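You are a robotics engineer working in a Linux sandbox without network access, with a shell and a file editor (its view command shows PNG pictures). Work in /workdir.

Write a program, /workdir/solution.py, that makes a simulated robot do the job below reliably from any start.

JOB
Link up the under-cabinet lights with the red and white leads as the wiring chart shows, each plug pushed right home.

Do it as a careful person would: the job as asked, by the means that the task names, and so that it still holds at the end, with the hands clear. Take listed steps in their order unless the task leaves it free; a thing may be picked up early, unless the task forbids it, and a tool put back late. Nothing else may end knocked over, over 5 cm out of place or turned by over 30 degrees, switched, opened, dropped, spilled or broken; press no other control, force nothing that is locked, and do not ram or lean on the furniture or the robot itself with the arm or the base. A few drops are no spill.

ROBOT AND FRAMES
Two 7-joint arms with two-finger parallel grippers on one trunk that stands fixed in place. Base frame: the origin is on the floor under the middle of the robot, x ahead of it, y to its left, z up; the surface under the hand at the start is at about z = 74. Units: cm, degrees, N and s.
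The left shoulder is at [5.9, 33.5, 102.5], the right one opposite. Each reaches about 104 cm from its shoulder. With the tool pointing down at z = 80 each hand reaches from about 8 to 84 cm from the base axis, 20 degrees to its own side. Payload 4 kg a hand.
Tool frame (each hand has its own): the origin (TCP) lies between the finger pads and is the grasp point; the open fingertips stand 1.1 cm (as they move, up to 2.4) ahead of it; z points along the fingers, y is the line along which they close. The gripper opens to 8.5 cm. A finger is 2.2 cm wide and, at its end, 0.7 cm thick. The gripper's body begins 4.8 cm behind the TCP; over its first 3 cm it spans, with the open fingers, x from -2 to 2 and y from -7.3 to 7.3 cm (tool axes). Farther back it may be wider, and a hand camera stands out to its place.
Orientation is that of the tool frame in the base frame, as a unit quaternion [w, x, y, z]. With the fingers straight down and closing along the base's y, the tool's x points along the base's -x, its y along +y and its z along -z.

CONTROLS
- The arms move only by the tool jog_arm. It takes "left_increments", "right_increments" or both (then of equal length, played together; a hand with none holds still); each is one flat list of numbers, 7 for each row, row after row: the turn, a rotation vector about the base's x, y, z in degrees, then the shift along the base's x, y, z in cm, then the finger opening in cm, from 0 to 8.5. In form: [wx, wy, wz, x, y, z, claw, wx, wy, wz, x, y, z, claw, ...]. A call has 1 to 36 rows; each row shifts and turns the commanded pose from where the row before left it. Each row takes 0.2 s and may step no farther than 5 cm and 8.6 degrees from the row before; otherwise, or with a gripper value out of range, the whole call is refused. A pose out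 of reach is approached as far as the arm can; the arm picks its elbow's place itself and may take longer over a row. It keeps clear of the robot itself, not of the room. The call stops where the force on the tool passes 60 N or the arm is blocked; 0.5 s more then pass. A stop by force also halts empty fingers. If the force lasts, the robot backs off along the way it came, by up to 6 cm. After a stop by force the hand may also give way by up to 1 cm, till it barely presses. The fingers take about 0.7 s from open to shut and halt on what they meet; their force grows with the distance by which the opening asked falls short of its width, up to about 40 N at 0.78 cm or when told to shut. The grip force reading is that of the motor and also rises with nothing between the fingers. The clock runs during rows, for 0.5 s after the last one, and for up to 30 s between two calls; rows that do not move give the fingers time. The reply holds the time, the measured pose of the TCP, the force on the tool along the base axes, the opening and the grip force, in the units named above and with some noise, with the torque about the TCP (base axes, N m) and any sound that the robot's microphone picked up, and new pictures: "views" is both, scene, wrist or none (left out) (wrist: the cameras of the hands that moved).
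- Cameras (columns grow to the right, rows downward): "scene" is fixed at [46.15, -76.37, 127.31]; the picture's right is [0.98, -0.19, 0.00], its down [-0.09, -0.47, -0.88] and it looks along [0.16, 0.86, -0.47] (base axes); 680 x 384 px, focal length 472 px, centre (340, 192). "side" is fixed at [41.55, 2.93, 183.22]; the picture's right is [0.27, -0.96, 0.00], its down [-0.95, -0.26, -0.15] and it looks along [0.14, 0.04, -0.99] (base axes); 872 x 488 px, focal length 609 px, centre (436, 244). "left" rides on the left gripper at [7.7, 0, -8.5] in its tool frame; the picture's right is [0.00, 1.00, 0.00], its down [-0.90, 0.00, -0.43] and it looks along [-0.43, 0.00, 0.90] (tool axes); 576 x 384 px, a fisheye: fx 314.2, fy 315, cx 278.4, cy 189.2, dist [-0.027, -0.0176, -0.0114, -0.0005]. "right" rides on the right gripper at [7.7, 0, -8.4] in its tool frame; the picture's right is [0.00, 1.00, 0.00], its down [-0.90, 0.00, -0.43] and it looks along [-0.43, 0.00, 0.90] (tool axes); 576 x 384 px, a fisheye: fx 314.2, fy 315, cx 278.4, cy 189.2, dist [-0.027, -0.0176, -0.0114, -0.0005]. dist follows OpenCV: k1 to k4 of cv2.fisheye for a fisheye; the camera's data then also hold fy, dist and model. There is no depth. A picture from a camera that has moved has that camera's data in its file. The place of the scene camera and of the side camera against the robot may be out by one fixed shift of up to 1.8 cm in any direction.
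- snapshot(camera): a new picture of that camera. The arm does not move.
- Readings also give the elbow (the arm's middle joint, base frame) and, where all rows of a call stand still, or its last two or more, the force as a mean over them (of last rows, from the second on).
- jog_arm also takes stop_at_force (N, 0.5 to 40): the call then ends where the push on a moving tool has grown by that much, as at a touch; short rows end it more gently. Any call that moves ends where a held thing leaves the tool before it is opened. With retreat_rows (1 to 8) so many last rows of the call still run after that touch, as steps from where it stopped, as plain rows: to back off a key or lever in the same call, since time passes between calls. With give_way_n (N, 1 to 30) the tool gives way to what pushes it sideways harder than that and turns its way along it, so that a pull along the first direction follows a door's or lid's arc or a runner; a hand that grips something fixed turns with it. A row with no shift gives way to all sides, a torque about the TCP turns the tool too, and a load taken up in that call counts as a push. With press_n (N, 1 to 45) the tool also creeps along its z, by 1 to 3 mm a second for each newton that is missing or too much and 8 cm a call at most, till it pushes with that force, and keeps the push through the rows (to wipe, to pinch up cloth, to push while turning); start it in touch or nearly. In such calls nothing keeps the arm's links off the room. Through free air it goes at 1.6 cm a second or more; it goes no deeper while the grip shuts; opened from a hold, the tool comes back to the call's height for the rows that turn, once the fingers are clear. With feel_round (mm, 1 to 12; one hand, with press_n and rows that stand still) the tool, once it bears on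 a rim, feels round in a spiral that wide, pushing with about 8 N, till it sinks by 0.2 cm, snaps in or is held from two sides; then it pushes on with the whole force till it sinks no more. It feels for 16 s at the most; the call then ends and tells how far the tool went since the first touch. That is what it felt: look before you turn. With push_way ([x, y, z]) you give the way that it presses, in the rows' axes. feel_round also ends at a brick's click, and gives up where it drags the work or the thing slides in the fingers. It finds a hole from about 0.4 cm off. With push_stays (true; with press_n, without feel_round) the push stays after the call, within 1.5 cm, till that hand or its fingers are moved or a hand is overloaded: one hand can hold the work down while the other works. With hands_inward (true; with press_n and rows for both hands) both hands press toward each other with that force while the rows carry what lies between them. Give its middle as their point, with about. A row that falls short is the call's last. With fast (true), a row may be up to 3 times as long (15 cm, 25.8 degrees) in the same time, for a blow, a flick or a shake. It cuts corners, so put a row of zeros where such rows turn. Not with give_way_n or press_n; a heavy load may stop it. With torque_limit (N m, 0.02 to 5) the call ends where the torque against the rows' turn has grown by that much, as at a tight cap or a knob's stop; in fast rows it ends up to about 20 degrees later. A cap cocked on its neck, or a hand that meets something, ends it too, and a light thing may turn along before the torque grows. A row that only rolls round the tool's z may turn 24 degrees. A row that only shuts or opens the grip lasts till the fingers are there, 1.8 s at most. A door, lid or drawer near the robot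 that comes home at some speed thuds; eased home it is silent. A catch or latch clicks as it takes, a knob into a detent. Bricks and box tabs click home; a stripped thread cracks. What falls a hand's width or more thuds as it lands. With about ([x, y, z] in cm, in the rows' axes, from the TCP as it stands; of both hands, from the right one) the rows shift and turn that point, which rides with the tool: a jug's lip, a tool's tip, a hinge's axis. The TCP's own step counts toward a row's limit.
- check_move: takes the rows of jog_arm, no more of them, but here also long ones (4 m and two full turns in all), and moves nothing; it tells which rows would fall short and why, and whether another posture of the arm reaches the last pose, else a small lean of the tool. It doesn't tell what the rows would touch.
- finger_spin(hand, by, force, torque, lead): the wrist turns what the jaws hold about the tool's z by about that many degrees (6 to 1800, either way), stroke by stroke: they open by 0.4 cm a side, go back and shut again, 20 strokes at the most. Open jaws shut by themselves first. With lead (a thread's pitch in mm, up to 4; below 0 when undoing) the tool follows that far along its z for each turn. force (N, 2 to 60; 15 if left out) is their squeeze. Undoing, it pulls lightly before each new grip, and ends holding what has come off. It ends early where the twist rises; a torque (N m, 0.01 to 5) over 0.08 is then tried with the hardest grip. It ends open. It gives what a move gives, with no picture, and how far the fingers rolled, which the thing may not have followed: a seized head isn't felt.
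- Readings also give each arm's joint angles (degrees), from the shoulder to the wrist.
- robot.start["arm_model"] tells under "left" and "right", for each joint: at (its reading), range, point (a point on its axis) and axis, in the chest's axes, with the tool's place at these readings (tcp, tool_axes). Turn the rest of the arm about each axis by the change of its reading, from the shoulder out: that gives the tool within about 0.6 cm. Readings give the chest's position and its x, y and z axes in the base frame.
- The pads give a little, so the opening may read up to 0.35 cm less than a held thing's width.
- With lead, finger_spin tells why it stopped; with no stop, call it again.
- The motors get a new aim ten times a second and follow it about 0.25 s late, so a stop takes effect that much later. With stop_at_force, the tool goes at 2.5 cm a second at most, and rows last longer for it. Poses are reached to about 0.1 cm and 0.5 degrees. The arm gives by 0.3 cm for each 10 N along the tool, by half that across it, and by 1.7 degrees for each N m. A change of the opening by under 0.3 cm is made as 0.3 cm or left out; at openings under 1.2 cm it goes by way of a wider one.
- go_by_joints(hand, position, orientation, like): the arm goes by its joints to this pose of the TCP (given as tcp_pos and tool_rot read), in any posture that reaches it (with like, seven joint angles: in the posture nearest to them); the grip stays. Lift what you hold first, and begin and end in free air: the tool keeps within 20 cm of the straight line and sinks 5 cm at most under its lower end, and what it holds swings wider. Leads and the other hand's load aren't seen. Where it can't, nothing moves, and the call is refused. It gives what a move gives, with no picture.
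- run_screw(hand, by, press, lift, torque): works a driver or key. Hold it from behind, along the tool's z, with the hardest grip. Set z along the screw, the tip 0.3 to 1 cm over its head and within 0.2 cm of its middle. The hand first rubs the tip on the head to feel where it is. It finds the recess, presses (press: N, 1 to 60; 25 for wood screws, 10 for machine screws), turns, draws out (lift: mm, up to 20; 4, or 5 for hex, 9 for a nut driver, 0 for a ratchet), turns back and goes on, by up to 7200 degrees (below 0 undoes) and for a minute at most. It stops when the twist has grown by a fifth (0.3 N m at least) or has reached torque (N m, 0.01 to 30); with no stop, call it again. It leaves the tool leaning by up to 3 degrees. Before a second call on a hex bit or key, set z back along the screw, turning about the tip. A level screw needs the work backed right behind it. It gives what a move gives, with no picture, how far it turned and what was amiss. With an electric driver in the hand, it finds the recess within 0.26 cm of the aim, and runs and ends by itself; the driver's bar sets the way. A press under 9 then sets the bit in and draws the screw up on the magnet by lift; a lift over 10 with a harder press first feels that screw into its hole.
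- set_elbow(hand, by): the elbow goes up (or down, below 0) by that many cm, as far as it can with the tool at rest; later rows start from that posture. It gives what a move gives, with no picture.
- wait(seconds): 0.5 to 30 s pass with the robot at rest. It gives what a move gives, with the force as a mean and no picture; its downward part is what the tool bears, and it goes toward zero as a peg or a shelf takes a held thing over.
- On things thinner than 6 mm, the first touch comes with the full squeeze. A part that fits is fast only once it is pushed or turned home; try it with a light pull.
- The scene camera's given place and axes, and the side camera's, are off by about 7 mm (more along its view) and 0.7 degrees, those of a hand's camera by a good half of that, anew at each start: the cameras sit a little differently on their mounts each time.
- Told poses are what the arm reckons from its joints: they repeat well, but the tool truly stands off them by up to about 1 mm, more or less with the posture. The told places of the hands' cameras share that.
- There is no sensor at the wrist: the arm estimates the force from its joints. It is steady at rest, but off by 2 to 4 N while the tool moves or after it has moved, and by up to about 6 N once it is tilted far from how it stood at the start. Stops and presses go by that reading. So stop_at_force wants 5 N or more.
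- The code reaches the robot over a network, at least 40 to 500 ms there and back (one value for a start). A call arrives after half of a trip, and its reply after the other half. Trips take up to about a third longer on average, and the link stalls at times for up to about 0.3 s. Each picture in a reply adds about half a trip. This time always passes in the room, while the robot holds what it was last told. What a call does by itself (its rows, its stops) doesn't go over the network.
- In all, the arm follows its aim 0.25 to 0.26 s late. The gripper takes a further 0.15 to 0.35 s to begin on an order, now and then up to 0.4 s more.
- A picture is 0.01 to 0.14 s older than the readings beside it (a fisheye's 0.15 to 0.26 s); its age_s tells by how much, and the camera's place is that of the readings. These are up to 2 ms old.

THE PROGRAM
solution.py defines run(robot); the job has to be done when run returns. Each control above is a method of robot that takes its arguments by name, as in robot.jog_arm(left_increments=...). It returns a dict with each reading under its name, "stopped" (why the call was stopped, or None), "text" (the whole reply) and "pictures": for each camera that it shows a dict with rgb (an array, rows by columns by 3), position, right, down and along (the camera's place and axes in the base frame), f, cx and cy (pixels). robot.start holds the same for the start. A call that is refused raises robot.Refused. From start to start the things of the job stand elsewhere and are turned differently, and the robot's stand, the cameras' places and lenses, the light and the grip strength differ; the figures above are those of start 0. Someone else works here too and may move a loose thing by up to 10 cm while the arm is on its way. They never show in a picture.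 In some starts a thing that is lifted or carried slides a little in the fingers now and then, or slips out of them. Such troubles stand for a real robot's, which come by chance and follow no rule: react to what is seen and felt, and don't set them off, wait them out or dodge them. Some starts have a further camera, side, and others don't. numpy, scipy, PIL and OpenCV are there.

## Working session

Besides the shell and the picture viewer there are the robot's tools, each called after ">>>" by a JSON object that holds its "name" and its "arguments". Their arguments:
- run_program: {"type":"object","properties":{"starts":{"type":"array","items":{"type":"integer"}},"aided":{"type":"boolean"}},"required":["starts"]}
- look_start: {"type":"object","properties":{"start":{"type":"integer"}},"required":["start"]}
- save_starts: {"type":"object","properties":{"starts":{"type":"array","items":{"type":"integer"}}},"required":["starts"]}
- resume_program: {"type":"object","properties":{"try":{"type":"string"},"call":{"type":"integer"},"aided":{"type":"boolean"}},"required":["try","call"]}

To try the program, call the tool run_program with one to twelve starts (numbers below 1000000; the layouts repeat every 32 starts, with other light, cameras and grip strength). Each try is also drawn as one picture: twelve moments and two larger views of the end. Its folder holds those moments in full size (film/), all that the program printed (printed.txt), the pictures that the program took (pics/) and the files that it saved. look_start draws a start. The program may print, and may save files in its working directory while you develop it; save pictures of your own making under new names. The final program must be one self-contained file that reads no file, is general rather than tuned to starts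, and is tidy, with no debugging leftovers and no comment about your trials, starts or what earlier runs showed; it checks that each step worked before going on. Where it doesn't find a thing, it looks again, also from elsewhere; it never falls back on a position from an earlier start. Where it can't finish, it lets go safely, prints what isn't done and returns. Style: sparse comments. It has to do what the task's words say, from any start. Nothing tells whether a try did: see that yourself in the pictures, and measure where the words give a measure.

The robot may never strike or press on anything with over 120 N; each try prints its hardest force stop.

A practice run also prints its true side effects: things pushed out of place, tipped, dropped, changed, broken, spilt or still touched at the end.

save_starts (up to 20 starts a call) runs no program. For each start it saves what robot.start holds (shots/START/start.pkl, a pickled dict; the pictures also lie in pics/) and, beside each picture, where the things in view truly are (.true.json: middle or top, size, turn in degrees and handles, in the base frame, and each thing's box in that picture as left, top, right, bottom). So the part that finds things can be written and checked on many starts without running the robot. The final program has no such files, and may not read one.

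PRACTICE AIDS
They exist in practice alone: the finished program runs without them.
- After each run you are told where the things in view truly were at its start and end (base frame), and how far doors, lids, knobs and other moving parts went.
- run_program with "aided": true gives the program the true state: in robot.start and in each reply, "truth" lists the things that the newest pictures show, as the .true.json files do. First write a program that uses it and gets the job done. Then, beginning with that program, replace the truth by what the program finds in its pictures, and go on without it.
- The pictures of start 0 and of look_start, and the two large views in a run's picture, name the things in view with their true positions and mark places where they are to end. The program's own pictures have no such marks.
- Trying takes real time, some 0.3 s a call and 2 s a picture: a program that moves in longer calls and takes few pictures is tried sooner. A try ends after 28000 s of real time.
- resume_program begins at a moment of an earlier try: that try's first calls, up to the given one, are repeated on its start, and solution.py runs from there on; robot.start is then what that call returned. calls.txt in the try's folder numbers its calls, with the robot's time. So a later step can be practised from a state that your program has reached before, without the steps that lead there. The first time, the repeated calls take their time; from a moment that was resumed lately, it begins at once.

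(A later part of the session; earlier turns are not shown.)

```bash
cd /workdir && awk -F'[][ ]' '$2>=455 && $2<=478' runs/033_start255/log.txt | grep -v 'trace\|SIGHT' | sed -e 's/the force on the tool changed.*/FORCE/' | cut -c1-330; echo; awk -F'[][ ]' '$2>=358 && $2<=363' runs/033_start261/log.txt | cut -c1-260
```

```text
[455 1383] right go [52.79, -28.16, 89.55, 0.1, 13.61, 0.0] off [0.04, -0.02, 0.04, 0.12, 0.17, -0.03] F [-0.2, -1.1, -1.5] w 8.51  
[456 1386] right go [59.47, -38.15, 86.31, 0.1, -9.81, 0.0] off [-0.05, 0.09, -0.03, 0.48, 0.05, -0.07] F [-0.1, -2.0, -3.0] w 8.51  
[456 1386] found [('w', 55.32, -25.19, 0.65, 34.1, 0.05)] gone 0 loose 1  doubtful []
[456 1386] CONNECT splitter 4 [55.32, -25.19, 74.64] 34.1 0.0 best 0.05 
[457 1386] TAKE right [54.96, -25.73, 76.95, 34.1, 7.0, 0.0] open 2.4 cost 0.05 lean 7 flip 0 slide
[458 1391] right go [54.26, -26.21, 83.9, 34.1, 7.0, 0.0] off [-0.07, -0.06, 0.08, -0.22, -0.21, -0.15] F [-0.9, -1.0, -2.2] w 2.37  
[459 1392] right go [54.41, -26.11, 82.41, 34.1, 7.0, 0.0] off [0.07, 0.04, -0.06, -0.19, 0.06, 0.36] F [-0.1, -0.7, -1.9] w 2.37  
[460 1396] right go [54.96, -25.73, 76.95, 34.1, 7.0, 0.0] off [0.13, -0.04, -0.01, -0.19, 0.06, 0.36] F [-0.7, -1.5, -2.1] w 2.37 {'stop_at_force': 10} 
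[461 1398] right go [54.96, -25.73, 76.95, 34.1, 7.0, 0.0] off [0.14, -0.05, 0.03, -0.19, 0.17, 0.33] F [-0.6, -1.5, -1.7] w 1.31  
[462 1400] right go [52.98, -27.08, 77.15, 34.1, 7.0, 0.0] off [0.14, -0.05, 0.01, -0.2, 0.25, 0.19] F [-1.0, -1.1, -0.9] w 1.31 {'stop_at_force': 10} 
[463 1413] right go [69.05, -18.97, 80.5, 0.1, 7.0, 0.0] off [-0.13, 0.12, 0.06, -0.31, -0.01, 0.36] F [-8.8, -1.9, 2.2] w 1.28 {'stop_at_force': 12} 
[463 1413] carried
[464 1415] right go [69.45, -18.97, 80.5, 0.1, 7.0, 0.0] off [0.05, 0.1, 0.15, -0.2, 0.22, 0.35] F [-4.8, -0.4, 1.3] w 1.28  
[465 1418] right go [72.46, -18.86, 80.65, -0.09, 7.22, 0.35] off [-2.7, -0.02, -0.46, 0.32, -1.49, -0.48] F [-1.7, -1.3, -1.4] w 1.28 {'stop_at_force': 18} ['stopped in row 10 (right hand): FORCE
[465 1418] pushed 18 1.14
[466 1432] right go [69.76, -18.88, 80.19, 0.22, 5.73, -0.13] off [6.44, -0.13, 2.43, -0.46, -7.79, 0.81] F [-1.7, -0.8, -0.6] w 1.28 {'press_n': 11, 'feel_round': 7, 'push_way': [0.9999983836434934, 0.0017979739710895517, 0.0]} ['right hand out of reach, approached as far as the arm can: row 2 (row 2: joint 4 at its end (1 is a
[466 1432] FELT -4.98
[467 1434] right go [75.78, -19.0, 82.56, 0.1, 7.0, 0.0] off [0.13, 0.03, 0.1, 0.01, -0.12, -0.01] F [-1.1, -0.7, -0.6] w 1.28  
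[468 1438] right go [73.43, -19.0, 82.56, 0.1, 7.0, 0.0] off [0.09, -0.03, 0.1, 0.01, -0.23, -0.01] F [-1.6, -0.7, -0.7] w 1.28 {'stop_at_force': 30} 
[469 1440] right go [73.42, -19.0, 82.56, 0.1, 7.0, 0.0] off [0.1, -0.02, 0.09, 0.01, -0.23, -0.01] F [-1.7, -0.5, -0.6] w 1.28  
[469 1440] pushed 30 -2.66
[470 1442] right go [74.36, -19.0, 82.56, 0.1, 7.0, 0.0] off [0.04, -0.06, 0.05, 0.13, -0.23, -0.01] F [-2.5, -1.1, 0.4] w 1.28 {'stop_at_force': 40} 
[471 1444] right go [74.3, -19.0, 82.56, 0.1, 7.0, 0.0] off [0.07, -0.04, 0.12, 0.13, -0.23, -0.01] F [-2.5, -1.0, 0.3] w 1.28  
[471 1444] pushed 40 -3.51
[472 1446] right go [72.3, -19.0, 82.56, 0.1, 7.0, 0.0] off [0.1, -0.01, 0.08, 0.01, -0.23, -0.01] F [-1.2, -1.3, -1.8] w 1.28  
[473 1446] PUT [51.67, -27.95, 76.95, 0.1, 7.0, 0.0]
[474 1460] right go [51.67, -27.95, 79.45, 0.1, 7.0, 0.0] off [-0.03, 0.09, 0.06, 0.01, -0.23, -0.01] F [-1.0, -1.1, -1.4] w 1.28 {'stop_at_force': 20} 
[475 1463] right go [51.67, -27.95, 76.95, 0.1, 7.0, 0.0] off [0.03, 0.09, 0.25, 0.13, -0.12, -0.01] F [-2.4, -2.9, 3.0] w 1.28 {'stop_at_force': 6} 
[475 1463] down
[476 1465] right go [51.67, -27.95, 76.95, 0.1, 7.0, 0.0] off [0.01, 0.09, 0.07, 0.13, -0.12, -0.01] F [-1.8, -2.1, -0.3] w 3.01  
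[477 1466] right go [51.43, -27.95, 78.93, 0.1, 7.0, 0.0] off [-0.06, 0.04, 0.06, 0.13, -0.12, -0.01] F [-1.0, -1.1, -0.5] w 3.01  
[478 1468] right go [50.83, -27.95, 83.9, 0.1, 7.0, 0.0] off [-0.05, 0.12, 0.01, 0.13, -0.35, -0.01] F [-0.8, -0.6, -1.4] w 3.01  
[478 1468] STEP 
[478 1468] TUGGED

[358 1054] right go [69.44, -15.33, 80.25, 0.02, 7.0, 0.0] off [-0.12, 0.05, 0.05, 0.08, 0.11, -0.24] F [1.4, -1.1, 1.1] w 1.32  
[359 1058] right go [72.45, -15.28, 80.3, 0.1, 7.11, -0.24] off [-2.14, -0.06, -0.02, -0.23, -0.57, 0.01] F [2.2, 1.0, -1.3] w 1.27 {'stop_at_force': 18} ['stopped in row 13 (right hand): the force on the tool changed by as much as was asked; the commanded pos
[359 1058] pushed 18 0.54
[360 1061] right go [73.55, -15.34, 80.28, -0.13, 6.54, -0.22] off [-3.06, 0.04, -0.03, 0.1, -0.46, -0.24] F [0.0, -2.1, -0.5] w 1.32 {'stop_at_force': 30} ['stopped in row 12 (right hand): the force on the tool changed by as much as was asked; the commanded p
[360 1061] pushed 30 0.38
[361 1068] right go [74.47, -15.3, 80.25, -0.02, 6.07, -0.46] off [-3.63, -0.02, -0.02, 0.81, -4.83, -1.5] F [-0.9, -1.7, 4.6] w 1.32 {'stop_at_force': 40} ['heard: snap', 'stopped in row 29 (right hand): the arm was blocked; the commanded pose is now the meas
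[361 1068] pushed 40 0.21
[362 1070] right go [70.84, -15.32, 80.23, 0.78, 1.25, -1.96] off [-0.04, -0.02, -0.05, 0.0, -0.23, 0.12] F [1.8, 1.9, 1.8] w 1.27  
[363 1074] right go [73.25, -15.32, 80.23, 0.78, 1.25, -1.96] off [-1.65, 0.06, -0.14, -0.2, -1.72, -0.56] F [-2.7, -1.6, 3.2] w 1.32 {'stop_at_force': 24} ['stopped in row 15 (right hand): the force on the tool changed by as much as was asked; the commanded p
[363 1074] pushed 24 -0.49
```

```bash
cd /workdir && cmp solution.py old/final_d.py && echo same && wc -l solution.py src/*.py && cat build.sh
```

```text
same
  1410 solution.py
   102 src/a_base.py
   115 src/b_batten.py
    61 src/c_sight.py
   238 src/d_leads.py
   119 src/e_arm.py
   129 src/f_grasp.py
    97 src/g_plan.py
   579 src/h_job.py
    43 src/z_dev.py
  2893 total
#!/bin/bash
# build.sh dev | final
cd /workdir
if [ "$1" = final ]; then cat src/[a-h]_*.py | grep -v '^ *log(' | grep -v '^ *plug.cost = cost' > solution.py; else cat src/[a-h]_*.py $2 src/z_dev.py > solution.py; fi
python -m py_compile solution.py && wc -l solution.py
```

```bash
cd /workdir && cat src/f_grasp.py
```

```text
VOXEL = 0.15


def within_gripper(points, at, opening, margin=0.0, inner=0.0):
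    """Which points the gripper meets as it comes down to a pose and shuts to an inner half width."""
    x, y, z = ((points - at[:3]) @ tool(*at[3:])).T
    rise = fingertip(opening) - z
    wide = opening / 2 + np.interp(rise, [0.6, 0.7, 3.8, 4.2, 10], [0.7, 1.35, 1.35, 3.1, 5.6])
    deep = np.interp(rise, [3.7, 4.1, 11, 12], [1.1, 2.0, 2.0, 5.0])
    fingers = (rise > -margin) & (np.abs(x) < deep + margin) & (np.abs(y) < wide + margin)
    fingers &= (np.abs(y) > inner) | (rise > 6)
    return fingers | ((rise > 8) & (x > 0) & (x < 10.5) & (np.abs(y) < 3))


def fixtures(batten, seated, near):
    """Points on the batten, the chart behind it and the plugs that are in, around a place."""
    along = (near - batten.middle) @ batten.along + np.arange(-14, 14, 0.3)
    profile = [(LABEL_PROUD, up) for up in np.arange(-4, -1, 0.5)] + [(0, up) for up in np.arange(-1, 1.4, 0.4)]
    profile += [(-back, 1.3) for back in np.arange(0.5, 8, 0.5)] + [(-9, up) for up in np.arange(0, 26, 1.0)]
    points = [batten.at(back, along[:, None], up) for back, up in profile]
    body = box_points((-3.0, -0.65, -0.65), (1.3, 0.65, 0.65), (12, 4, 3))
    return np.concatenate(points + [plug.centre + body @ plug.axes.T for plug in seated])


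class Grip:
    """A way to take something: offset is where it then sits in the tool frame, level when the tool's tilt is lean.

    slide draws a barrel out from under a cord; covered means that a cord overhead would come between the fingers.
    """

    def __init__(self, arm, at, opening, cost, point, lean=0, flip=0, slide=None, covered=False):
        self.arm, self.opening, self.cost, self.lean, self.flip = arm, opening, cost, lean, flip
        self.slide, self.covered = slide, covered
        self.at = pose(at[:3], own_yaw(arm.hand, at[3]), at[4])
        self.offset = (point - at[:3]) @ tool(*at[3:]) * [1, 0, 1]

    def above(self, height=7.0):
        return shifted(self.at, -height * tool(*self.at[3:])[:, 2])

    def holding(self, point, yaw):
        """The pose that puts what is held at a point, heading along yaw."""
        yaw = own_yaw(self.arm.hand, yaw + self.flip)
        return pose(point - tool(yaw, self.lean) @ self.offset, yaw, self.lean)

    def held(self):
        return self.arm.pose[:3] + self.arm.axes @ self.offset


def solid_near(sight, centre, radius, depth=0.03):
    table = sight.batten.table
    spans = (np.arange(c - radius, c + radius, VOXEL) for c in centre[:2])
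    grid = np.stack(np.meshgrid(*spans, np.arange(table + 0.15, max(table + 7, centre[2] + 3), VOXEL)), -1)
    return sight.solid(grid.reshape(-1, 3), depth)


def crowding(points, at, opening, inner):
    """The volume that the fingers would meet, and a little for what they would pass closely."""
    close = points[within_gripper(points, at, opening, 0.3, inner)]
    return VOXEL ** 3 * (within_gripper(close, at, opening, 0.0, inner).sum() + 0.1 * len(close))


def plug_grips(plug, sight, seated, arms):
    """Ways to take a plug by its sides, with a cost that is over 1 where something lies in the way."""
    table, pitch = sight.batten.table, np.degrees(np.arcsin(plug.way[2]))
    fixed = fixtures(sight.batten, seated, plug.centre)
    others = solid_near(sight, plug.centre, 5.0)
    ahead, beside, over = ((others - plug.centre) @ turn('z', plug.yaw)).T
    foreign = (plug.distance(others) > 0.3) & (np.abs(beside) > 0.9)
    hooked = (foreign & (np.abs(ahead - 2) < 1) & (np.abs(beside) < 1.6) & (over > 0.05)).sum() > 3
    slide = 0.2 * UP - 2.4 * heading(plug.yaw) if hooked and sight.batten.gap(plug.tail - 2.4 * plug.way) > 2 else None
    overhead = (np.abs(ahead) < 3) & (np.abs(beside) < 0.9) & (over > np.where(np.abs(ahead) < 1.5, 2.4, 1.4))
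    covered = VOXEL ** 3 * overhead.sum() > 0.3
    others, grips = others[foreign], []
    for flip, skew, lean, (clear, ignored), (back, aside, play) in itertools.product(
            (0, 180), (0, -12, 12, -24, 24), (7, 0, 15, 24), ((0.2, 0.25), (0.42, 0.78)),
            ((0.3, 0, 0.65), (0.3, 0, 0.35), (0.3, 0.25, 0.55), (0.3, -0.25, 0.55), (0.9, 0, 0.35), (0.0, 0, 0.35))):
        tilt = lean + (-pitch if flip else pitch)
        opening = PLUG_WIDTH / np.cos(np.radians(skew)) + 2.2 * np.tan(np.radians(abs(skew))) + 2 * play
        tip = plug.centre - back * plug.way + aside * heading(plug.yaw + 90)
        tip[2] = max(tip[2] - 0.35, table + clear + 1.1 * abs(np.sin(np.radians(tilt))))
        axes = tool(plug.yaw + flip + skew, tilt)
        at = pose(tip - fingertip(PLUG_WIDTH) * axes[:, 2], plug.yaw + flip + skew, tilt)
        if abs(tilt) > 40 or within_gripper(fixed, at, opening, 0.2).any():
            continue
        cost = 12 * crowding(others[others[:, 2] > table + ignored], at, opening, 0.0)
        cost += 0.008 * (abs(skew) + abs(lean - 7)) + 0.0005 * abs(skew) * lean
        cost += 0.1 * (0.65 - play) + 0.15 * abs(back - 0.3) + 0.03 * (clear > 0.3)
        grips += [Grip(arm, at, opening, cost, plug.centre, lean, flip, slide, covered) for arm in arms]
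    return grips


def clear_shift(plug, sight):
    """A short shift along the table that takes a plug out from among the things round it."""
    others = solid_near(sight, plug.centre, 9.5)
    ahead, beside, over = ((others - plug.centre) @ turn('z', plug.yaw)).T
    foreign = (np.abs(beside) > 0.9) | (np.abs(ahead) > 4.5) | (over > np.where(np.abs(ahead) < 1.5, 2.4, 1.4))
    ahead, beside, low = ahead[foreign], beside[foreign], over[foreign] < 0.7
    costs = {}
    for forward, aside in itertools.product(np.arange(-6, 2.1, 0.5), np.arange(-6, 6.1, 0.5)):
        shift = turn('z', plug.yaw) @ [forward, aside, 0]
        if length(shift) > 2.4 and 4.5 < sight.batten.gap(plug.centre + shift) < 26:
            near = lambda part, room: (np.abs(ahead - part * forward) < room) & (np.abs(beside - part * aside) < room)
            met = near(1, 2.4).sum() + 0.3 * near(1, 3.2).sum() + (low & near(0.5, 1.6)).sum()
            costs[tuple(shift)] = VOXEL ** 3 * met + 0.06 * length(shift)
    return np.array(min(costs, key=costs.get, default=-4 * sight.batten.into))


def cord_grips(cord, sight, cords, seated, arms):
    """Ways to pinch a cord near its beginning, each with the length of cord up to the fingers."""
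    table, grips = sight.batten.table, {}
    cords = np.concatenate([np.empty((0, 3)), *cords])
    for index in range(2, min(len(cord) - 3, 44), 2):
        point, way = cord[index], cord[index - 2] - cord[index + 2]
        if sight.batten.gap(point) > 29 or abs(way[2]) > 0.6 * length(way):
            continue
        others, fixed = solid_near(sight, point, 3.3), fixtures(sight.batten, seated, point)
        own = np.concatenate([np.linspace(a, b, 4) for a, b in zip(cord, cord[1:index + 10])])
        others = others[cKDTree(own * [1, 1, 0.6]).query(others * [1, 1, 0.6])[0] > 0.42]
        for flip, skew, opening in itertools.product((0, 180), (0, -20, 20), (2.0, 1.5)):
            yaw = np.degrees(np.arctan2(way[1], way[0])) + flip + skew
            at = pose([*point[:2], max(point[2] - 0.4, table + 0.05) + fingertip(0)], yaw)
            if within_gripper(fixed, at, opening, 0.2).any():
                continue
            cost = 12 * crowding(others, at, opening, -1.0) + 0.5 * within_gripper(cords, at, opening, 0.1, -1.0).sum()
            cost += 0.03 * index + 0.01 * abs(skew) + 0.2 * (2.0 - opening)
            grips.update({Grip(arm, at, opening, cost, point, flip=flip): index * CORD_STEP for arm in arms})
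    return grips
```

```bash
cd /workdir && sed -n 1,300p src/h_job.py
```

```text
CAMERA = np.array([7.7, 0.0, -8.5])
# Camera stations for a survey: distance before the batten, height over the table, tilt.
STATIONS = ((30.0, 26.0, -8.0), (20.0, 25.0, -8.0), (10.0, 23.0, -6.0))
SAG = 0.1
# The length of cord that a turn back takes up; a tighter one springs open and flings the plug.
LOOP = 9.0
MOST_STEPS, MOST_REVIEWS = 80, 5


class Job:
    def __init__(self, robot):
        self.arms = {hand: Arm(robot, hand) for hand in SIDE}
        self.batten, self.sight, self.table = None, None, TABLE_GUESS
        self.loose, self.seated = [], {}
        self.surveys, self.searches, self.reviews, self.checked = 0, 0, 0, False

    # Getting about

    def route(self, arm, goal):
        safe = self.table + 11.0
        up = [shifted(p, (safe - p[2]) * UP) if p[2] < safe - 0.5 else None for p in (arm.aim, goal)]
        return [p for p in (*up, goal) if p is not None]

    def travel(self, arm, goal, **how):
        """Go over the leads to a pose. If a cord has caught on the fingers, give it slack, shake it off and go on."""
        for _ in range(3):
            start = shifted(arm.aim, max(self.table + 11 - arm.aim[2], 0) * UP)
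            arrived = arm.go(*self.route(arm, goal), **how)
            if not arm.reply['stopped']:
                break
            log('UNHOOK')
            slack = pose(self.batten.at(7, self.batten.offset(start[:3]), 7) if self.batten else start[:3])
            shakes = ((0, 20), (60, 0), (0, -20), (0, 0))
            arm.go(*(pose(slack[:3], yaw * SIDE[arm.hand], 0, roll) for yaw, roll in shakes), claw=OPEN)
        return arrived

    def unwind(self, arm):
        """Bring an arm whose joints are near their limits into the usual posture, high over the table."""
        for x, y, z in ((44, 34, 34), (38, 44, 42), (50, 30, 44)):
            if arm.awkward():
                high = pose([x, y * SIDE[arm.hand], self.table + z], 20 * SIDE[arm.hand])
                arm.go(high)
                arm.change_posture(high)

    def park(self, arm):
        if not arm.parked:
            self.travel(arm, pose([50, 45 * SIDE[arm.hand], self.table + 21]))
            arm.parked = True

    def use(self, hand):
        self.park(self.arms['left' if hand == 'right' else 'right'])
        return self.arms[hand]

    # Looking

    def find_batten(self):
        for x, y, z in ((55, 22, 22), (50, 30, 28), (58, 16, 25)):
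            views = []
            for hand, arm in self.arms.items():
                self.travel(arm, pose([x, y * SIDE[hand], self.table + z]), claw=OPEN, look=True)
                views.append(arm.view())
            guesses = guess_batten(views)
            views = [view for hand in SIDE for view in self.socket_views(hand, guesses[0])] if guesses else []
            for guess in guesses:
                batten, mounts, counts = calibrate(views, guess)
                log('batten', batten.middle, batten.yaw, counts)
                if min(counts.values()) >= 18:
                    self.batten, self.table = batten, batten.table
                    for hand, arm in self.arms.items():
                        arm.mount = mounts[hand]
                    return True
        return False

    def socket_views(self, hand, batten):
        arm, side = self.use(hand), SIDE[hand]
        for back, aside, up, yaw, tilt, roll in ((7, 0, 4, 0, 15, 0), (9, 0, 7, 35, 15, 0), (9, 0, 7, -20, 15, 0),
                                                 (4, 0, 8, 0, -5, 0), (9, 0, 7, 0, 30, 0), (9, -3, 8, 0, 15, 20),
                                                 (9, 3, 8, 0, 15, -20)):
            arm.go(pose(batten.at(back, 2 + 18 * side + aside, up), batten.yaw + side * yaw, tilt, roll), look=True)
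            yield arm.view()

    def station(self, arm, back, along, height, tilt):
        """The pose that puts the camera there, turned outward and then drawn back until it is in easy reach."""
        for k in range(20):
            yaw = self.batten.yaw + SIDE[arm.hand] * min(10 * k, 80)
            camera = self.batten.at(back + 1.5 * max(k - 8, 0), along, height - SOCKET_HEIGHT)
            at = pose(camera - tool(yaw, tilt) @ CAMERA, yaw, tilt)
            if arm.ease(at) > 1.8:
                break
        return at

    def look(self, stations):
        """Take a picture from each station: distance before the batten, along it, height over the table, tilt."""
        sides = [self.batten.at(back, along)[1] for back, along, _, _ in stations]
        main = 'left' if np.mean(sides) > 0 else 'right'
        self.sight, outlines = None, []
        for hand in sorted(SIDE, key=lambda hand: hand == main):
            arm = self.arms[hand]
            own = [self.station(arm, *s) for s, y in zip(stations, sides) if (SIDE[main] * y > -9) == (hand == main)]
            if own and length(own[0][:2] - arm.aim[:2]) > length(own[-1][:2] - arm.aim[:2]):
                own.reverse()
            for goal in own:
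                self.travel(self.use(hand), goal, claw=OPEN, step=4.9, look=True)
                outlines.append(arm.outline(self.batten))
        self.sight = Sight(outlines, self.batten)
        log('SIGHT', len(outlines), snapshot(self))

    def survey(self, low=-44, high=44):
        """Look over a stretch of the table, from other places each time, and note the plugs; returns the doubtful ones."""
        self.surveys += 1
        spots = np.linspace(low - 11, high + 11, max(int((high - low + 22) / 5.0) + 1, 8))
        limits = np.array([-58, 58]) - self.batten.middle[1]
        stations = itertools.islice(itertools.cycle(STATIONS), self.surveys % 3, None)
        self.look([(back, along, *rest) for along, (back, *rest) in zip(np.clip(spots, *limits), stations)])
        return self.note(self.batten.at(33, low - 6), self.batten.at(0.5, high + 6))

    def inspect(self, plug):
        """Look closely at one plug; whether it was found again."""
        gap, along = self.batten.gap(plug.centre), self.batten.offset(plug.centre)
        stations = []
        for back, aside in ((2, -13), (12, -3), (3, 0), (-4, 5), (2, 13)):
            back = max(back, 8.5 - gap)
            stations.append((gap + back, along + aside, 22, max(np.degrees(np.arctan2(back, 22)) - 15, -15)))
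        self.look(stations)
        self.note(self.batten.at(gap + 5, along - 6), self.batten.at(max(gap - 6, 0.5), along + 6))
        return plug in self.loose and plug.fresh

    def note(self, corner, opposite):
        """Bring the lists of plugs up to date with those now seen between two corners; returns the doubtful ones."""
        for plug in [plug for plug in self.seated.values() if self.sight.lacks(plug)]:
            log('UNSEATED', plug.socket)
            self.unseat(plug)
        low, high = np.minimum(corner, opposite), np.maximum(corner, opposite)
        low[2], high[2] = self.table + 0.65, self.table + 6.5
        old, doubts = self.loose, self.sight.plugs(low, high, self.seated.values())
        found = [plug for plug, doubt in doubts.items() if doubt < 0.36 or any(plug.apart(was) < 0.8 for was in old)]
        gone = [self.sight.lacks(plug) for plug in old]
        costs = np.full((len(old), len(found)), 1e3)
        for (i, was), (j, now) in itertools.product(enumerate(old), enumerate(found)):
            if was.colour == now.colour and (gone[i] or was.apart(now) < 3):
                costs[i, j] = np.sqrt(was.apart(now) + 0.5)
        matches = {i: j for i, j in zip(*linear_sum_assignment(costs)) if costs[i, j] < 1e3}
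        self.loose = [plug for j, plug in enumerate(found) if j not in matches.values()]
        for i, plug in enumerate(old):
            plug.fresh = i in matches
            if plug.fresh:
                plug.put(found[matches[i]].centre, found[matches[i]].axes)
            if plug.fresh or not (gone[i] or any(other.distance(plug.centre) < 0.3 for other in found)):
                self.loose.append(plug)
        log('found', [(p.colour[0], *np.round([*p.centre[:2], p.centre[2] - self.table, p.yaw, p.cost], 2).tolist()) for p in sorted(found, key=lambda p: -p.centre[1])], 'gone', sum(gone), 'loose', len(self.loose), 'TALLY' if not self.tally() else '', 'doubtful', [(*np.round(p.centre[:2], 1).tolist(), round(float(d), 2)) for p, d in doubts.items() if p not in found])
        return [plug for plug in doubts if plug not in found]

    def seat(self, plug, name):
        home = seated_plug(self.batten, name)
        plug.put(home.centre, home.axes, sure=True)
        plug.socket, self.seated[name] = name, plug
        self.loose.remove(plug)

    def unseat(self, plug):
        self.loose.append(self.seated.pop(plug.socket))
        plug.socket, plug.fault, plug.presses = None, None, 0

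    def waiting(self):
        """The plugs that are in while the socket at the other end of their link is empty."""
        return [plug for name, plug in self.seated.items() if OTHER_END[name] not in self.seated]

    def missing(self, colour):
        known = [plug.colour for plug in (*self.loose, *self.seated.values())]
        return list(COLOUR.values()).count(colour) - known.count(colour)

    def tally(self):
        return not self.missing('red') and not self.missing('white')

    def pair(self, colour):
        ends = [plug for plug in self.loose + self.waiting() if plug.colour == colour]
        pair_up(ends, self.sight, self.loose)
        log('pairs', [(*np.round(p.centre[:2], 1).tolist(), ends.index(p.mate) if p.mate in ends else None, round(float(min(p.trust, 99)))) for p in ends])

    def take_stock(self):
        self.survey()
        for plug in self.survey() if not self.tally() else ():
            if self.missing(plug.colour) > 0:
                self.loose.append(plug)
        for colour in ('red', 'white'):
            self.pair(colour)

    def follow(self, colour):
        """Look over all unfinished leads of a colour and trace their cords."""
        alongs = [self.batten.offset(plug.centre) for plug in self.loose + self.waiting() if plug.colour == colour]
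        self.survey(min(alongs), max(alongs))
        if self.tally():
            self.pair(colour)
        else:
            self.take_stock()

    def review(self):
        """With every socket filled: whether each plug is home and each cord leads where the chart says."""
        self.reviews += 1
        self.look([(5, along, 23, -12) for along in np.arange(-42, 43, 6)])
        log('OUT', np.array([self.sight.stands_out(self.seated[name]) for name in SOCKETS]))
        # A red plug shows a little larger than a white one, and plugs side by side share the cameras' error.
        outs = {name: self.sight.stands_out(plug) - 0.04 * (plug.colour == 'red') for name, plug in self.seated.items()}
        for name, plug in list(self.seated.items()):
            nearest = sorted(SOCKETS, key=lambda other: abs(SOCKETS[other] - SOCKETS[name]))[:5]
            usual = np.median([outs[other] for other in nearest])
            if self.sight.lacks(plug):
                self.unseat(plug)
            elif outs[name] > (0.15 if plug.presses < 2 else 0.4):
                plug.fault = 'out'
            elif outs[name] > usual + 0.065 and not plug.presses and self.reviews < 3:
                plug.fault = 'proud'
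        if self.loose:
            self.take_stock()
        if not self.complete():
            return False
        self.survey()
        for colour in ('red', 'white'):
            pair_up([plug for plug in self.seated.values() if plug.colour == colour], self.sight, [], UNTRACED_AT_LAST)
        log('WIRING', [(a, self.seated[a].mate.socket, round(float(min(self.seated[a].trust, 99)))) for _, a, b in CHART if a in self.seated and self.seated[a].mate])
        for _, first, second in CHART if self.complete() else ():
            plug = self.seated[second]
            plug.fault = 'stray' if plug.mate.socket != first and plug.trust > 8 else None
        return self.complete()

    def complete(self):
        return len(self.seated) == len(SOCKETS) and not any(plug.fault for plug in self.seated.values())

    # Handling

    def take(self, grip, plug=None):
        """Come down and shut. With a plug: only if it still lies there, and whether it is held, with nothing else."""
        arm = self.use(grip.arm.hand)
        log('TAKE', arm.hand, grip.at, 'open', grip.opening, 'cost', grip.cost, 'lean', grip.lean, 'flip', grip.flip, 'slide' if grip.slide is not None else '')
        if not self.travel(arm, grip.above(), claw=grip.opening, look=True):
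            return False
        if plug is not None:
            plug.misses += 1
            if not Sight([arm.outline(self.batten)], self.batten).shows(plug):
                log('NOT THERE')
                return False
        arm.go(grip.above(5.5), still=0)
        arm.go(grip.at, step=0.5, loaded=True, stop_at_force=10)
        if length(arm.pose[:3] - grip.at[:3]) < 0.3:
            arm.go(claw=SHUT, still=5, loaded=True)
            if plug is None or arm.holds_plug() and (arm.width < PLUG_WIDTH + 0.22 or grip.cost < 0.6):
                return True
            arm.go(claw=grip.opening, still=3, loaded=True)
        log('MISSED')
        arm.go(grip.above(), step=2)
        return False

    def pick_up(self, grip, plug):
        """Take a loose plug and draw its barrel out from under any cord that lies over it."""
        if not self.take(grip, plug):
            return False
        # A plug that rests on an edge is held across its corners, and its middle is as much higher as it is wider.
        grip.offset += max(self.table + grip.arm.width / 2 - plug.centre[2], 0) * UP @ grip.arm.axes
        if grip.slide is not None:
            grip.arm.go(shifted(grip.arm.aim, grip.slide), step=0.4, stop_at_force=10)
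        return True

    def carry(self, grip, start, goal):
        """The way over the plugs that are in and over their cords."""
        height = self.table + 9.0 + min(0.12 * length(goal[:2] - start[:2]), 3.0) - grip.offset[2] + 2.2
        out, back = (max(gap - self.batten.gap(p[:3]), 0) * self.batten.into for gap, p in ((6, start), (5.5, goal)))
        return [shifted(start, 1.5 * UP - out), shifted(start, (height - start[2]) * UP - out),
                shifted(goal, (height - goal[2]) * UP - back)]

    def before(self, grip, name, back):
        return grip.holding(self.batten.at(PLUG_LENGTH / 2 + back, SOCKETS[name], SAG), self.batten.yaw)

    def short_of_home(self, grip):
        return self.batten.gap(grip.held()) - PLUG_LENGTH / 2

    def push(self, grip, force):
        """Push the held plug straight in, up to a force, and ease off; whether it snapped home."""
        arm, into = grip.arm, self.batten.into
        if not arm.holds_plug():
            return False
        arm.heard('snap')
        reach = self.short_of_home(grip) + 0.09 * force
        arm.go(shifted(arm.aim, reach * into), step=0.15, still=2, loaded=True, stop_at_force=force)
        if not arm.reply['stopped']:
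            arm.go(shifted(arm.aim, ((arm.pose - arm.aim)[:3] @ into - 0.1) * into), step=0.5, still=2, loaded=True)
        log('pushed', force, self.short_of_home(grip))
        return arm.heard('snap')

    def feel(self, grip):
        """Feel round for the hole, then set the plug straight again; whether it snapped home."""
        arm = grip.arm
        arm.go(still=2, loaded=True, press_n=11, feel_round=7, push_way=[float(value) for value in self.batten.into])
        log('FELT', self.short_of_home(grip))
        barrel = grip.held() + 2 * heading(arm.pose[3])
        arm.go(grip.holding(barrel - 2.05 * self.batten.into, self.batten.yaw), step=0.2, loaded=True)
        return arm.heard('snap')

    def plug_in(self, grip, name):
        """From just before a socket, push the held plug right home; whether it snapped in."""
```

```bash
cd /workdir && sed -n 300,580p src/h_job.py
```

```text
        """From just before a socket, push the held plug right home; whether it snapped in."""
        grip.arm.go(self.before(grip, name, 1.4), step=0.3, still=2)
        snapped = self.push(grip, 18)
        if not snapped and grip.arm.holds_plug() and self.short_of_home(grip) > 0.7:
            snapped = self.feel(grip)
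        return self.push(grip, 30) or snapped or self.push(grip, 40)

    def settle(self, grip):
        """Push once more with a light grip, in which a plug that went in cocked comes flat against its socket; let go."""
        if grip.arm.holds_plug():
            grip.arm.go(claw=grip.arm.width - 0.12, still=4, loaded=True)
            self.push(grip, 24)
        grip.arm.let_go()

    def insert(self, grip, name):
        """Carry the held plug to a socket, unless it snags or slips on the way, and plug it in."""
        arm, ready = grip.arm, self.before(grip, name, 1.8)
        arrived = arm.go(*self.carry(grip, arm.aim, ready), ready, step=1.5, stop_at_force=12)
        log('SNAG' if not arrived else 'carried')
        return arrived and arm.holds_plug() and self.plug_in(grip, name)

    def take_seated(self, plug):
        """Grip a plug that is in a socket, squarely; the grip, or None."""
        self.inspect(plug)
        if plug.socket is None:
            return None
        standing = Plug(plug.colour, plug.centre - np.clip(self.sight.stands_out(plug), 0, 1) * plug.way, plug.axes)
        others = [other for other in self.seated.values() if other is not plug]
        square = [grip for grip in plug_grips(standing, self.sight, others, self.arms.values())
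                  if abs(wrap(grip.at[3] - plug.yaw)) < 1 and abs((grip.at[:3] - plug.centre) @ self.batten.along) < 0.1]
        grip = self.first_in_reach(square, lambda grip: [shifted(grip.at, 2.2 * self.batten.into)])
        return grip if grip is not None and self.take(grip, standing) else None

    def redo(self, plug):
        """Push a plug that was tugged at or stands out right home; lay it down if it won't go or doesn't belong there."""
        log('REDO', plug.socket, plug.fault)
        fault, plug.fault = plug.fault, None
        plug.presses += fault in ('out', 'proud')
        grip = self.take_seated(plug)
        if grip is None:
            return
        home = fault != 'stray' and (self.push(grip, 30) or fault != 'out')
        if not home:
            grip.arm.go(shifted(grip.arm.aim, -3 * self.batten.into), step=0.2, loaded=True)
            home = not grip.arm.holds_plug() or fault == 'out' and self.plug_in(grip, plug.socket)
        if home:
            self.settle(grip)
        else:
            self.unseat(plug)
            self.put_down(grip, plug, plug.centre - 7 * plug.way)

    def other_cords(self, plug):
        return [other.cord for other in self.loose if other.cord is not None and plug not in (other, other.mate)]

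    def free_spots(self, plug, wish):
        """Places on the table for a plug, the best first: clear of other things and near the wished one."""
        backs, alongs = np.meshgrid(np.arange(7, 20.6, 1.5), np.arange(-42, 42.1, 1.5))
        spots = self.batten.at(backs.reshape(-1, 1), alongs.reshape(-1, 1), PLUG_WIDTH / 2 - SOCKET_HEIGHT)
        things = [other.spine for other in self.loose if other is not plug] + self.other_cords(plug)
        for name, other in self.seated.items():
            end = self.seated.get(OTHER_END[name])
            things.append(likely_cord(other, end) if end else other.tail - np.arange(14)[:, None] * other.way)
        room = cKDTree(np.concatenate(things + [[self.batten.middle]])[:, :2]).query(spots[:, :2])[0]
        costs = 0.12 * length((spots - wish)[:, :2]) + np.maximum(5.5 - room, 0) ** 2 / 4 + 9 * (np.abs(spots[:, 1]) > 48)
        if plug.mate is not None:
            costs += np.maximum(length(spots - plug.mate.centre) - 26, 0)
        return spots[np.argsort(costs)]

    def put_down(self, grip, plug, wish):
        arm = grip.arm
        if arm.holds_plug() and self.batten.gap(grip.held()) < 3.5:
            arm.go(shifted(arm.aim, -2 * self.batten.into), step=0.3, loaded=True)
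        if arm.holds_plug():
            goals = (grip.holding(spot, self.batten.yaw) for spot in self.free_spots(plug, wish)[:150:3])
            goals = (goal for goal in goals if arm.ease(goal) > 1 and arm.reaches(*self.carry(grip, arm.aim, goal), goal))
            origin = grip.at if self.batten.gap(grip.at[:3]) > 4 else shifted(grip.at, -8 * self.batten.into - 3 * UP)
            goal = next(goals, origin)
            log('PUT', goal)
            arm.go(*self.carry(grip, arm.aim, goal), shifted(goal, 2.5 * UP), step=1.5, stop_at_force=20)
            arm.go(shifted(arm.aim, (goal[2] - arm.aim[2]) * UP), step=0.4, loaded=True, stop_at_force=6)
        if arm.holds_plug():
            plug.put(grip.held(), turn('z', arm.pose[3] - grip.flip), sure=True)
        log('DROPPED' if not arm.holds_plug() else 'down')
        arm.let_go(3.0)

    def nudge(self, plug, grip, way):
        """Take a plug and slide it into the clear, without lifting it against the cords above it."""
        plug.nudges += 1
        log('NUDGE', plug.centre, way[-1][:3] - grip.at[:3], grip.cost)
        if self.take(grip, plug):
            grip.arm.go(*way, step=0.4, stop_at_force=9)
            plug.put(grip.held(), plug.axes, sure=True)
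            grip.arm.let_go(2.6)

    def pinches(self, plug, cord):
        return cord_grips(cord, self.sight, self.other_cords(plug), self.seated.values(), self.arms.values())

    def haul(self, grips, way):
        """Pinch a cord and take it along a way; whether that could be done."""
        grip = self.first_in_reach(grips, way)
        log('HAUL', grip and grip.cost, grip and way(grip)[-1])
        if grip is None or not self.take(grip):
            return False
        grip.arm.go(*way(grip), step=0.5, stop_at_force=10)
        grip.arm.let_go(2.0)
        return True

    def drag(self, plug, trails):
        """Move a plug into the clear by its own cord: along the table, or the next time lifted."""
        plug.drags, plug.misses = plug.drags + 1, 0
        way = heading(plug.yaw)
        shifts = (self.free_spots(plug, plug.centre - 5 * way) - plug.centre) * [1, 1, 0]
        fitting = (length(shifts) > 3.5) & (-shifts @ way > 0.45 * length(shifts))
        shift = shifts[fitting][0] if fitting.any() else -4 * way

        def pull(grip):
            trail = trails[grip] + length(plug.centre - plug.tail)
            end = plug.centre + shift * (1 + trail / length(shift))
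            if plug.mate.socket:
                out = end - plug.mate.tail
                end = plug.mate.tail + out * np.clip((CORD_LENGTH - trails[grip] - LOOP) / length(out), 0.6, 1)
            end += max(self.batten.gap(end) - 26, 0) * self.batten.into
            goal = grip.holding(np.r_[end[:2], self.table + 0.8], np.degrees(np.arctan2(-shift[1], -shift[0])))
            goal[3] = grip.at[3] + np.clip(wrap(goal[3] - grip.at[3]), -30, 30)
            lift = 0.8 if plug.drags % 2 else min(trail + 1, 9)
            back = shifted(grip.at, lift * UP - 2.5 * heading(grip.at[3] - grip.flip))
            above = shifted(goal, max(lift, 2) * UP - 0.4 * lift * shift / length(shift))
            return [shifted(grip.at, 0.6 * UP), back, above, goal]

        log('DRAG', plug.centre, shift)
        if self.haul(trails, pull):
            plug.put(plug.centre + shift, plug.axes, sure=True)

    def reel_in(self, end):
        """Swing a cord in toward the batten, to bring into view the plug on its far end, which may hang off the table."""
        def swing(grip):
            out = (grip.at[:3] - end.tail) * [1, 1, 0]
            bearing = np.degrees(np.arccos(np.clip((self.batten.gap(end.tail) - 11) / length(out), -0.9, 0.9)))
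            now = np.degrees(np.arctan2(out[1], out[0]))
            angle = (self.batten.yaw - np.copysign(bearing, end.centre[1])) % 360 - now % 360
            return [grip.at + pose(0.9 * turn('z', part * angle) @ out - out + lift * UP, part * angle)
                    for part, lift in ((0, 3), (0.3, 6), (0.7, 6), (1, 4), (1, 1.5))]

        log('REEL', end.centre, end.cord[:41][-1])
        self.haul(self.pinches(end, end.cord[:41][::-1]), swing)

    def free(self, plug, grips):
        """Get a crowded plug clear, by its body or by its cord, whichever is easier to get at and less tried."""
        shift = clear_shift(plug, self.sight)
        slide = lambda grip: [shifted(grip.at, 0.3 * UP), shifted(grip.at, shift + 0.3 * UP), shifted(grip.at, shift)]
        grip = self.first_in_reach(grips, slide)
        by_body = np.inf if grip is None else grip.cost + plug.nudges
        if by_body > 1.2:
            self.follow(plug.colour)
            if plug not in self.loose:
                return
            trails = {} if plug.cord is None else self.pinches(plug, plug.cord)
            by_cord = min((pinch.cost for pinch in trails), default=np.inf) + plug.drags + 0.8
            log('by body', by_body, 'by cord', by_cord)
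            if by_cord <= by_body:
                self.drag(plug, trails)
                return
        self.nudge(plug, grip, slide(grip))

    def search(self, plug):
        """Look everywhere for a plug that wasn't found; if it still can't be made out, move its cord."""
        self.searches += 1
        if plug in self.loose:
            plug.misses += 1
        self.take_stock()
        for end in self.loose + self.waiting():
            mate = end.mate
            elusive = self.searches > 1 and plug is not None and mate in self.loose and mate.apart(plug) < 2
            if elusive and mate.fresh and mate.cord is not None and self.searches % 3:
                self.drag(mate, self.pinches(mate, mate.cord))
            elif end.cord is not None and (elusive or mate.colour is None):
                self.reel_in(end)
            else:
                continue
            self.take_stock()
            break

    def first_in_reach(self, grips, beyond):
        """The best of these grips for which the arm can do the taking and the moves that follow."""
        ranks = {}
        for grip in grips:
            ease = min(grip.arm.ease(at) for at in (grip.at, *beyond(grip)))
            if ease > 0.5:
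                ranks[grip] = grip.cost + 0.2 * grip.arm.parked + 0.15 * max(2.5 - ease, 0)
        asked = set()
        for grip in sorted(ranks, key=ranks.get):
            kind = grip.arm, round(grip.at[3]), grip.lean
            if kind not in asked and len(asked) < 24:
                asked.add(kind)
                arm = self.use(grip.arm.hand)
                if arm.reaches(*self.route(arm, grip.above()), grip.at, *beyond(grip)):
                    return grip
        return None

    def connect(self, plug, name):
        """One go at getting a plug into a socket; where that can't be done at once, move it to a better place."""
        grips = plug_grips(plug, self.sight, self.seated.values(), self.arms.values()) if plug.misses < 2 else []
        log('CONNECT', name, plug.centre, plug.yaw, np.degrees(plug.way[2]), 'best', min((g.cost for g in grips), default=None), 'covered' if grips and grips[0].covered else '')
        clear = [grip for grip in grips if grip.cost + 2 * grip.covered < 1.2 + 0.5 * max(plug.nudges + plug.drags - 2, 0)]
        to_socket = lambda grip: [*self.carry(grip, grip.at, self.before(grip, name, 1.8)), self.before(grip, name, -1.5)]
        direct = self.first_in_reach([grip for grip in clear if not grip.flip], to_socket)
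        grip = direct or self.first_in_reach(clear, lambda grip: [])
        if grip is None:
            self.free(plug, grips)
        elif self.pick_up(grip, plug):
            if direct and self.insert(grip, name):
                self.settle(grip)
                self.seat(plug, name)
                log('SEATED', name, True)
                return
            wish, side = self.batten.at(13, SOCKETS[name]), SIDE[grip.arm.hand]
            wish[1] = side * max(side * wish[1], -6)
            self.put_down(grip, plug, plug.centre - 3 * plug.way if direct else wish)

    def step(self):
        log('STEP', save(self))
        if any(arm.tugged for arm in self.arms.values()):
            log('TUGGED')
            for plug in self.seated.values():
                plug.fault = plug.fault or 'tugged'
        for arm in self.arms.values():
            arm.tugged = False
        amiss = [plug for plug in self.seated.values() if plug.fault and (plug.fault != 'tugged' or not self.loose)]
        if amiss:
            self.redo(amiss[0])
            return
        if self.complete():
            self.checked = self.review()
            return
        if self.waiting():
            self.follow(self.waiting()[0].colour)
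        if self.waiting():
            plug, name = self.waiting()[0].mate, OTHER_END[self.waiting()[0].socket]
        else:
            plug, name = next_lead(self.loose, self.seated, self.batten)
        if plug in self.loose and self.inspect(plug):
            self.searches = 0
            self.connect(plug, name)
        else:
            self.search(plug)

    def work(self):
        for arm in self.arms.values():
            self.unwind(arm)
        if not self.find_batten():
            print('The batten with the sockets was not found.')
            return
        self.take_stock()
        for _ in range(MOST_STEPS):
            if not self.checked and self.reviews < MOST_REVIEWS:
                self.step()

    def withdraw(self):
        for arm in self.arms.values():
            if arm.claw < PLUG_WIDTH:
                if self.batten.gap(arm.aim[:3]) > 4:
                    arm.go(shifted(arm.aim, (self.table + 3.2 - arm.aim[2]) * UP), step=0.4, loaded=True, stop_at_force=6)
                arm.let_go()
            self.park(arm)


def run(robot):
    job = Job(robot)
    try:
        job.work()
    except robot.Refused as refusal:
        print('A move was refused:', refusal)
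    job.withdraw()
    amiss = [name for name in SOCKETS if name not in job.seated or job.seated[name].fault]
    if job.checked:
        print('All seven leads are plugged in as the chart shows.')
    elif amiss:
        print('Not done: the right plug is not home in', ', '.join(amiss))
    else:
        print('Not done: every socket has a plug, but the last check of them was not passed.')
```

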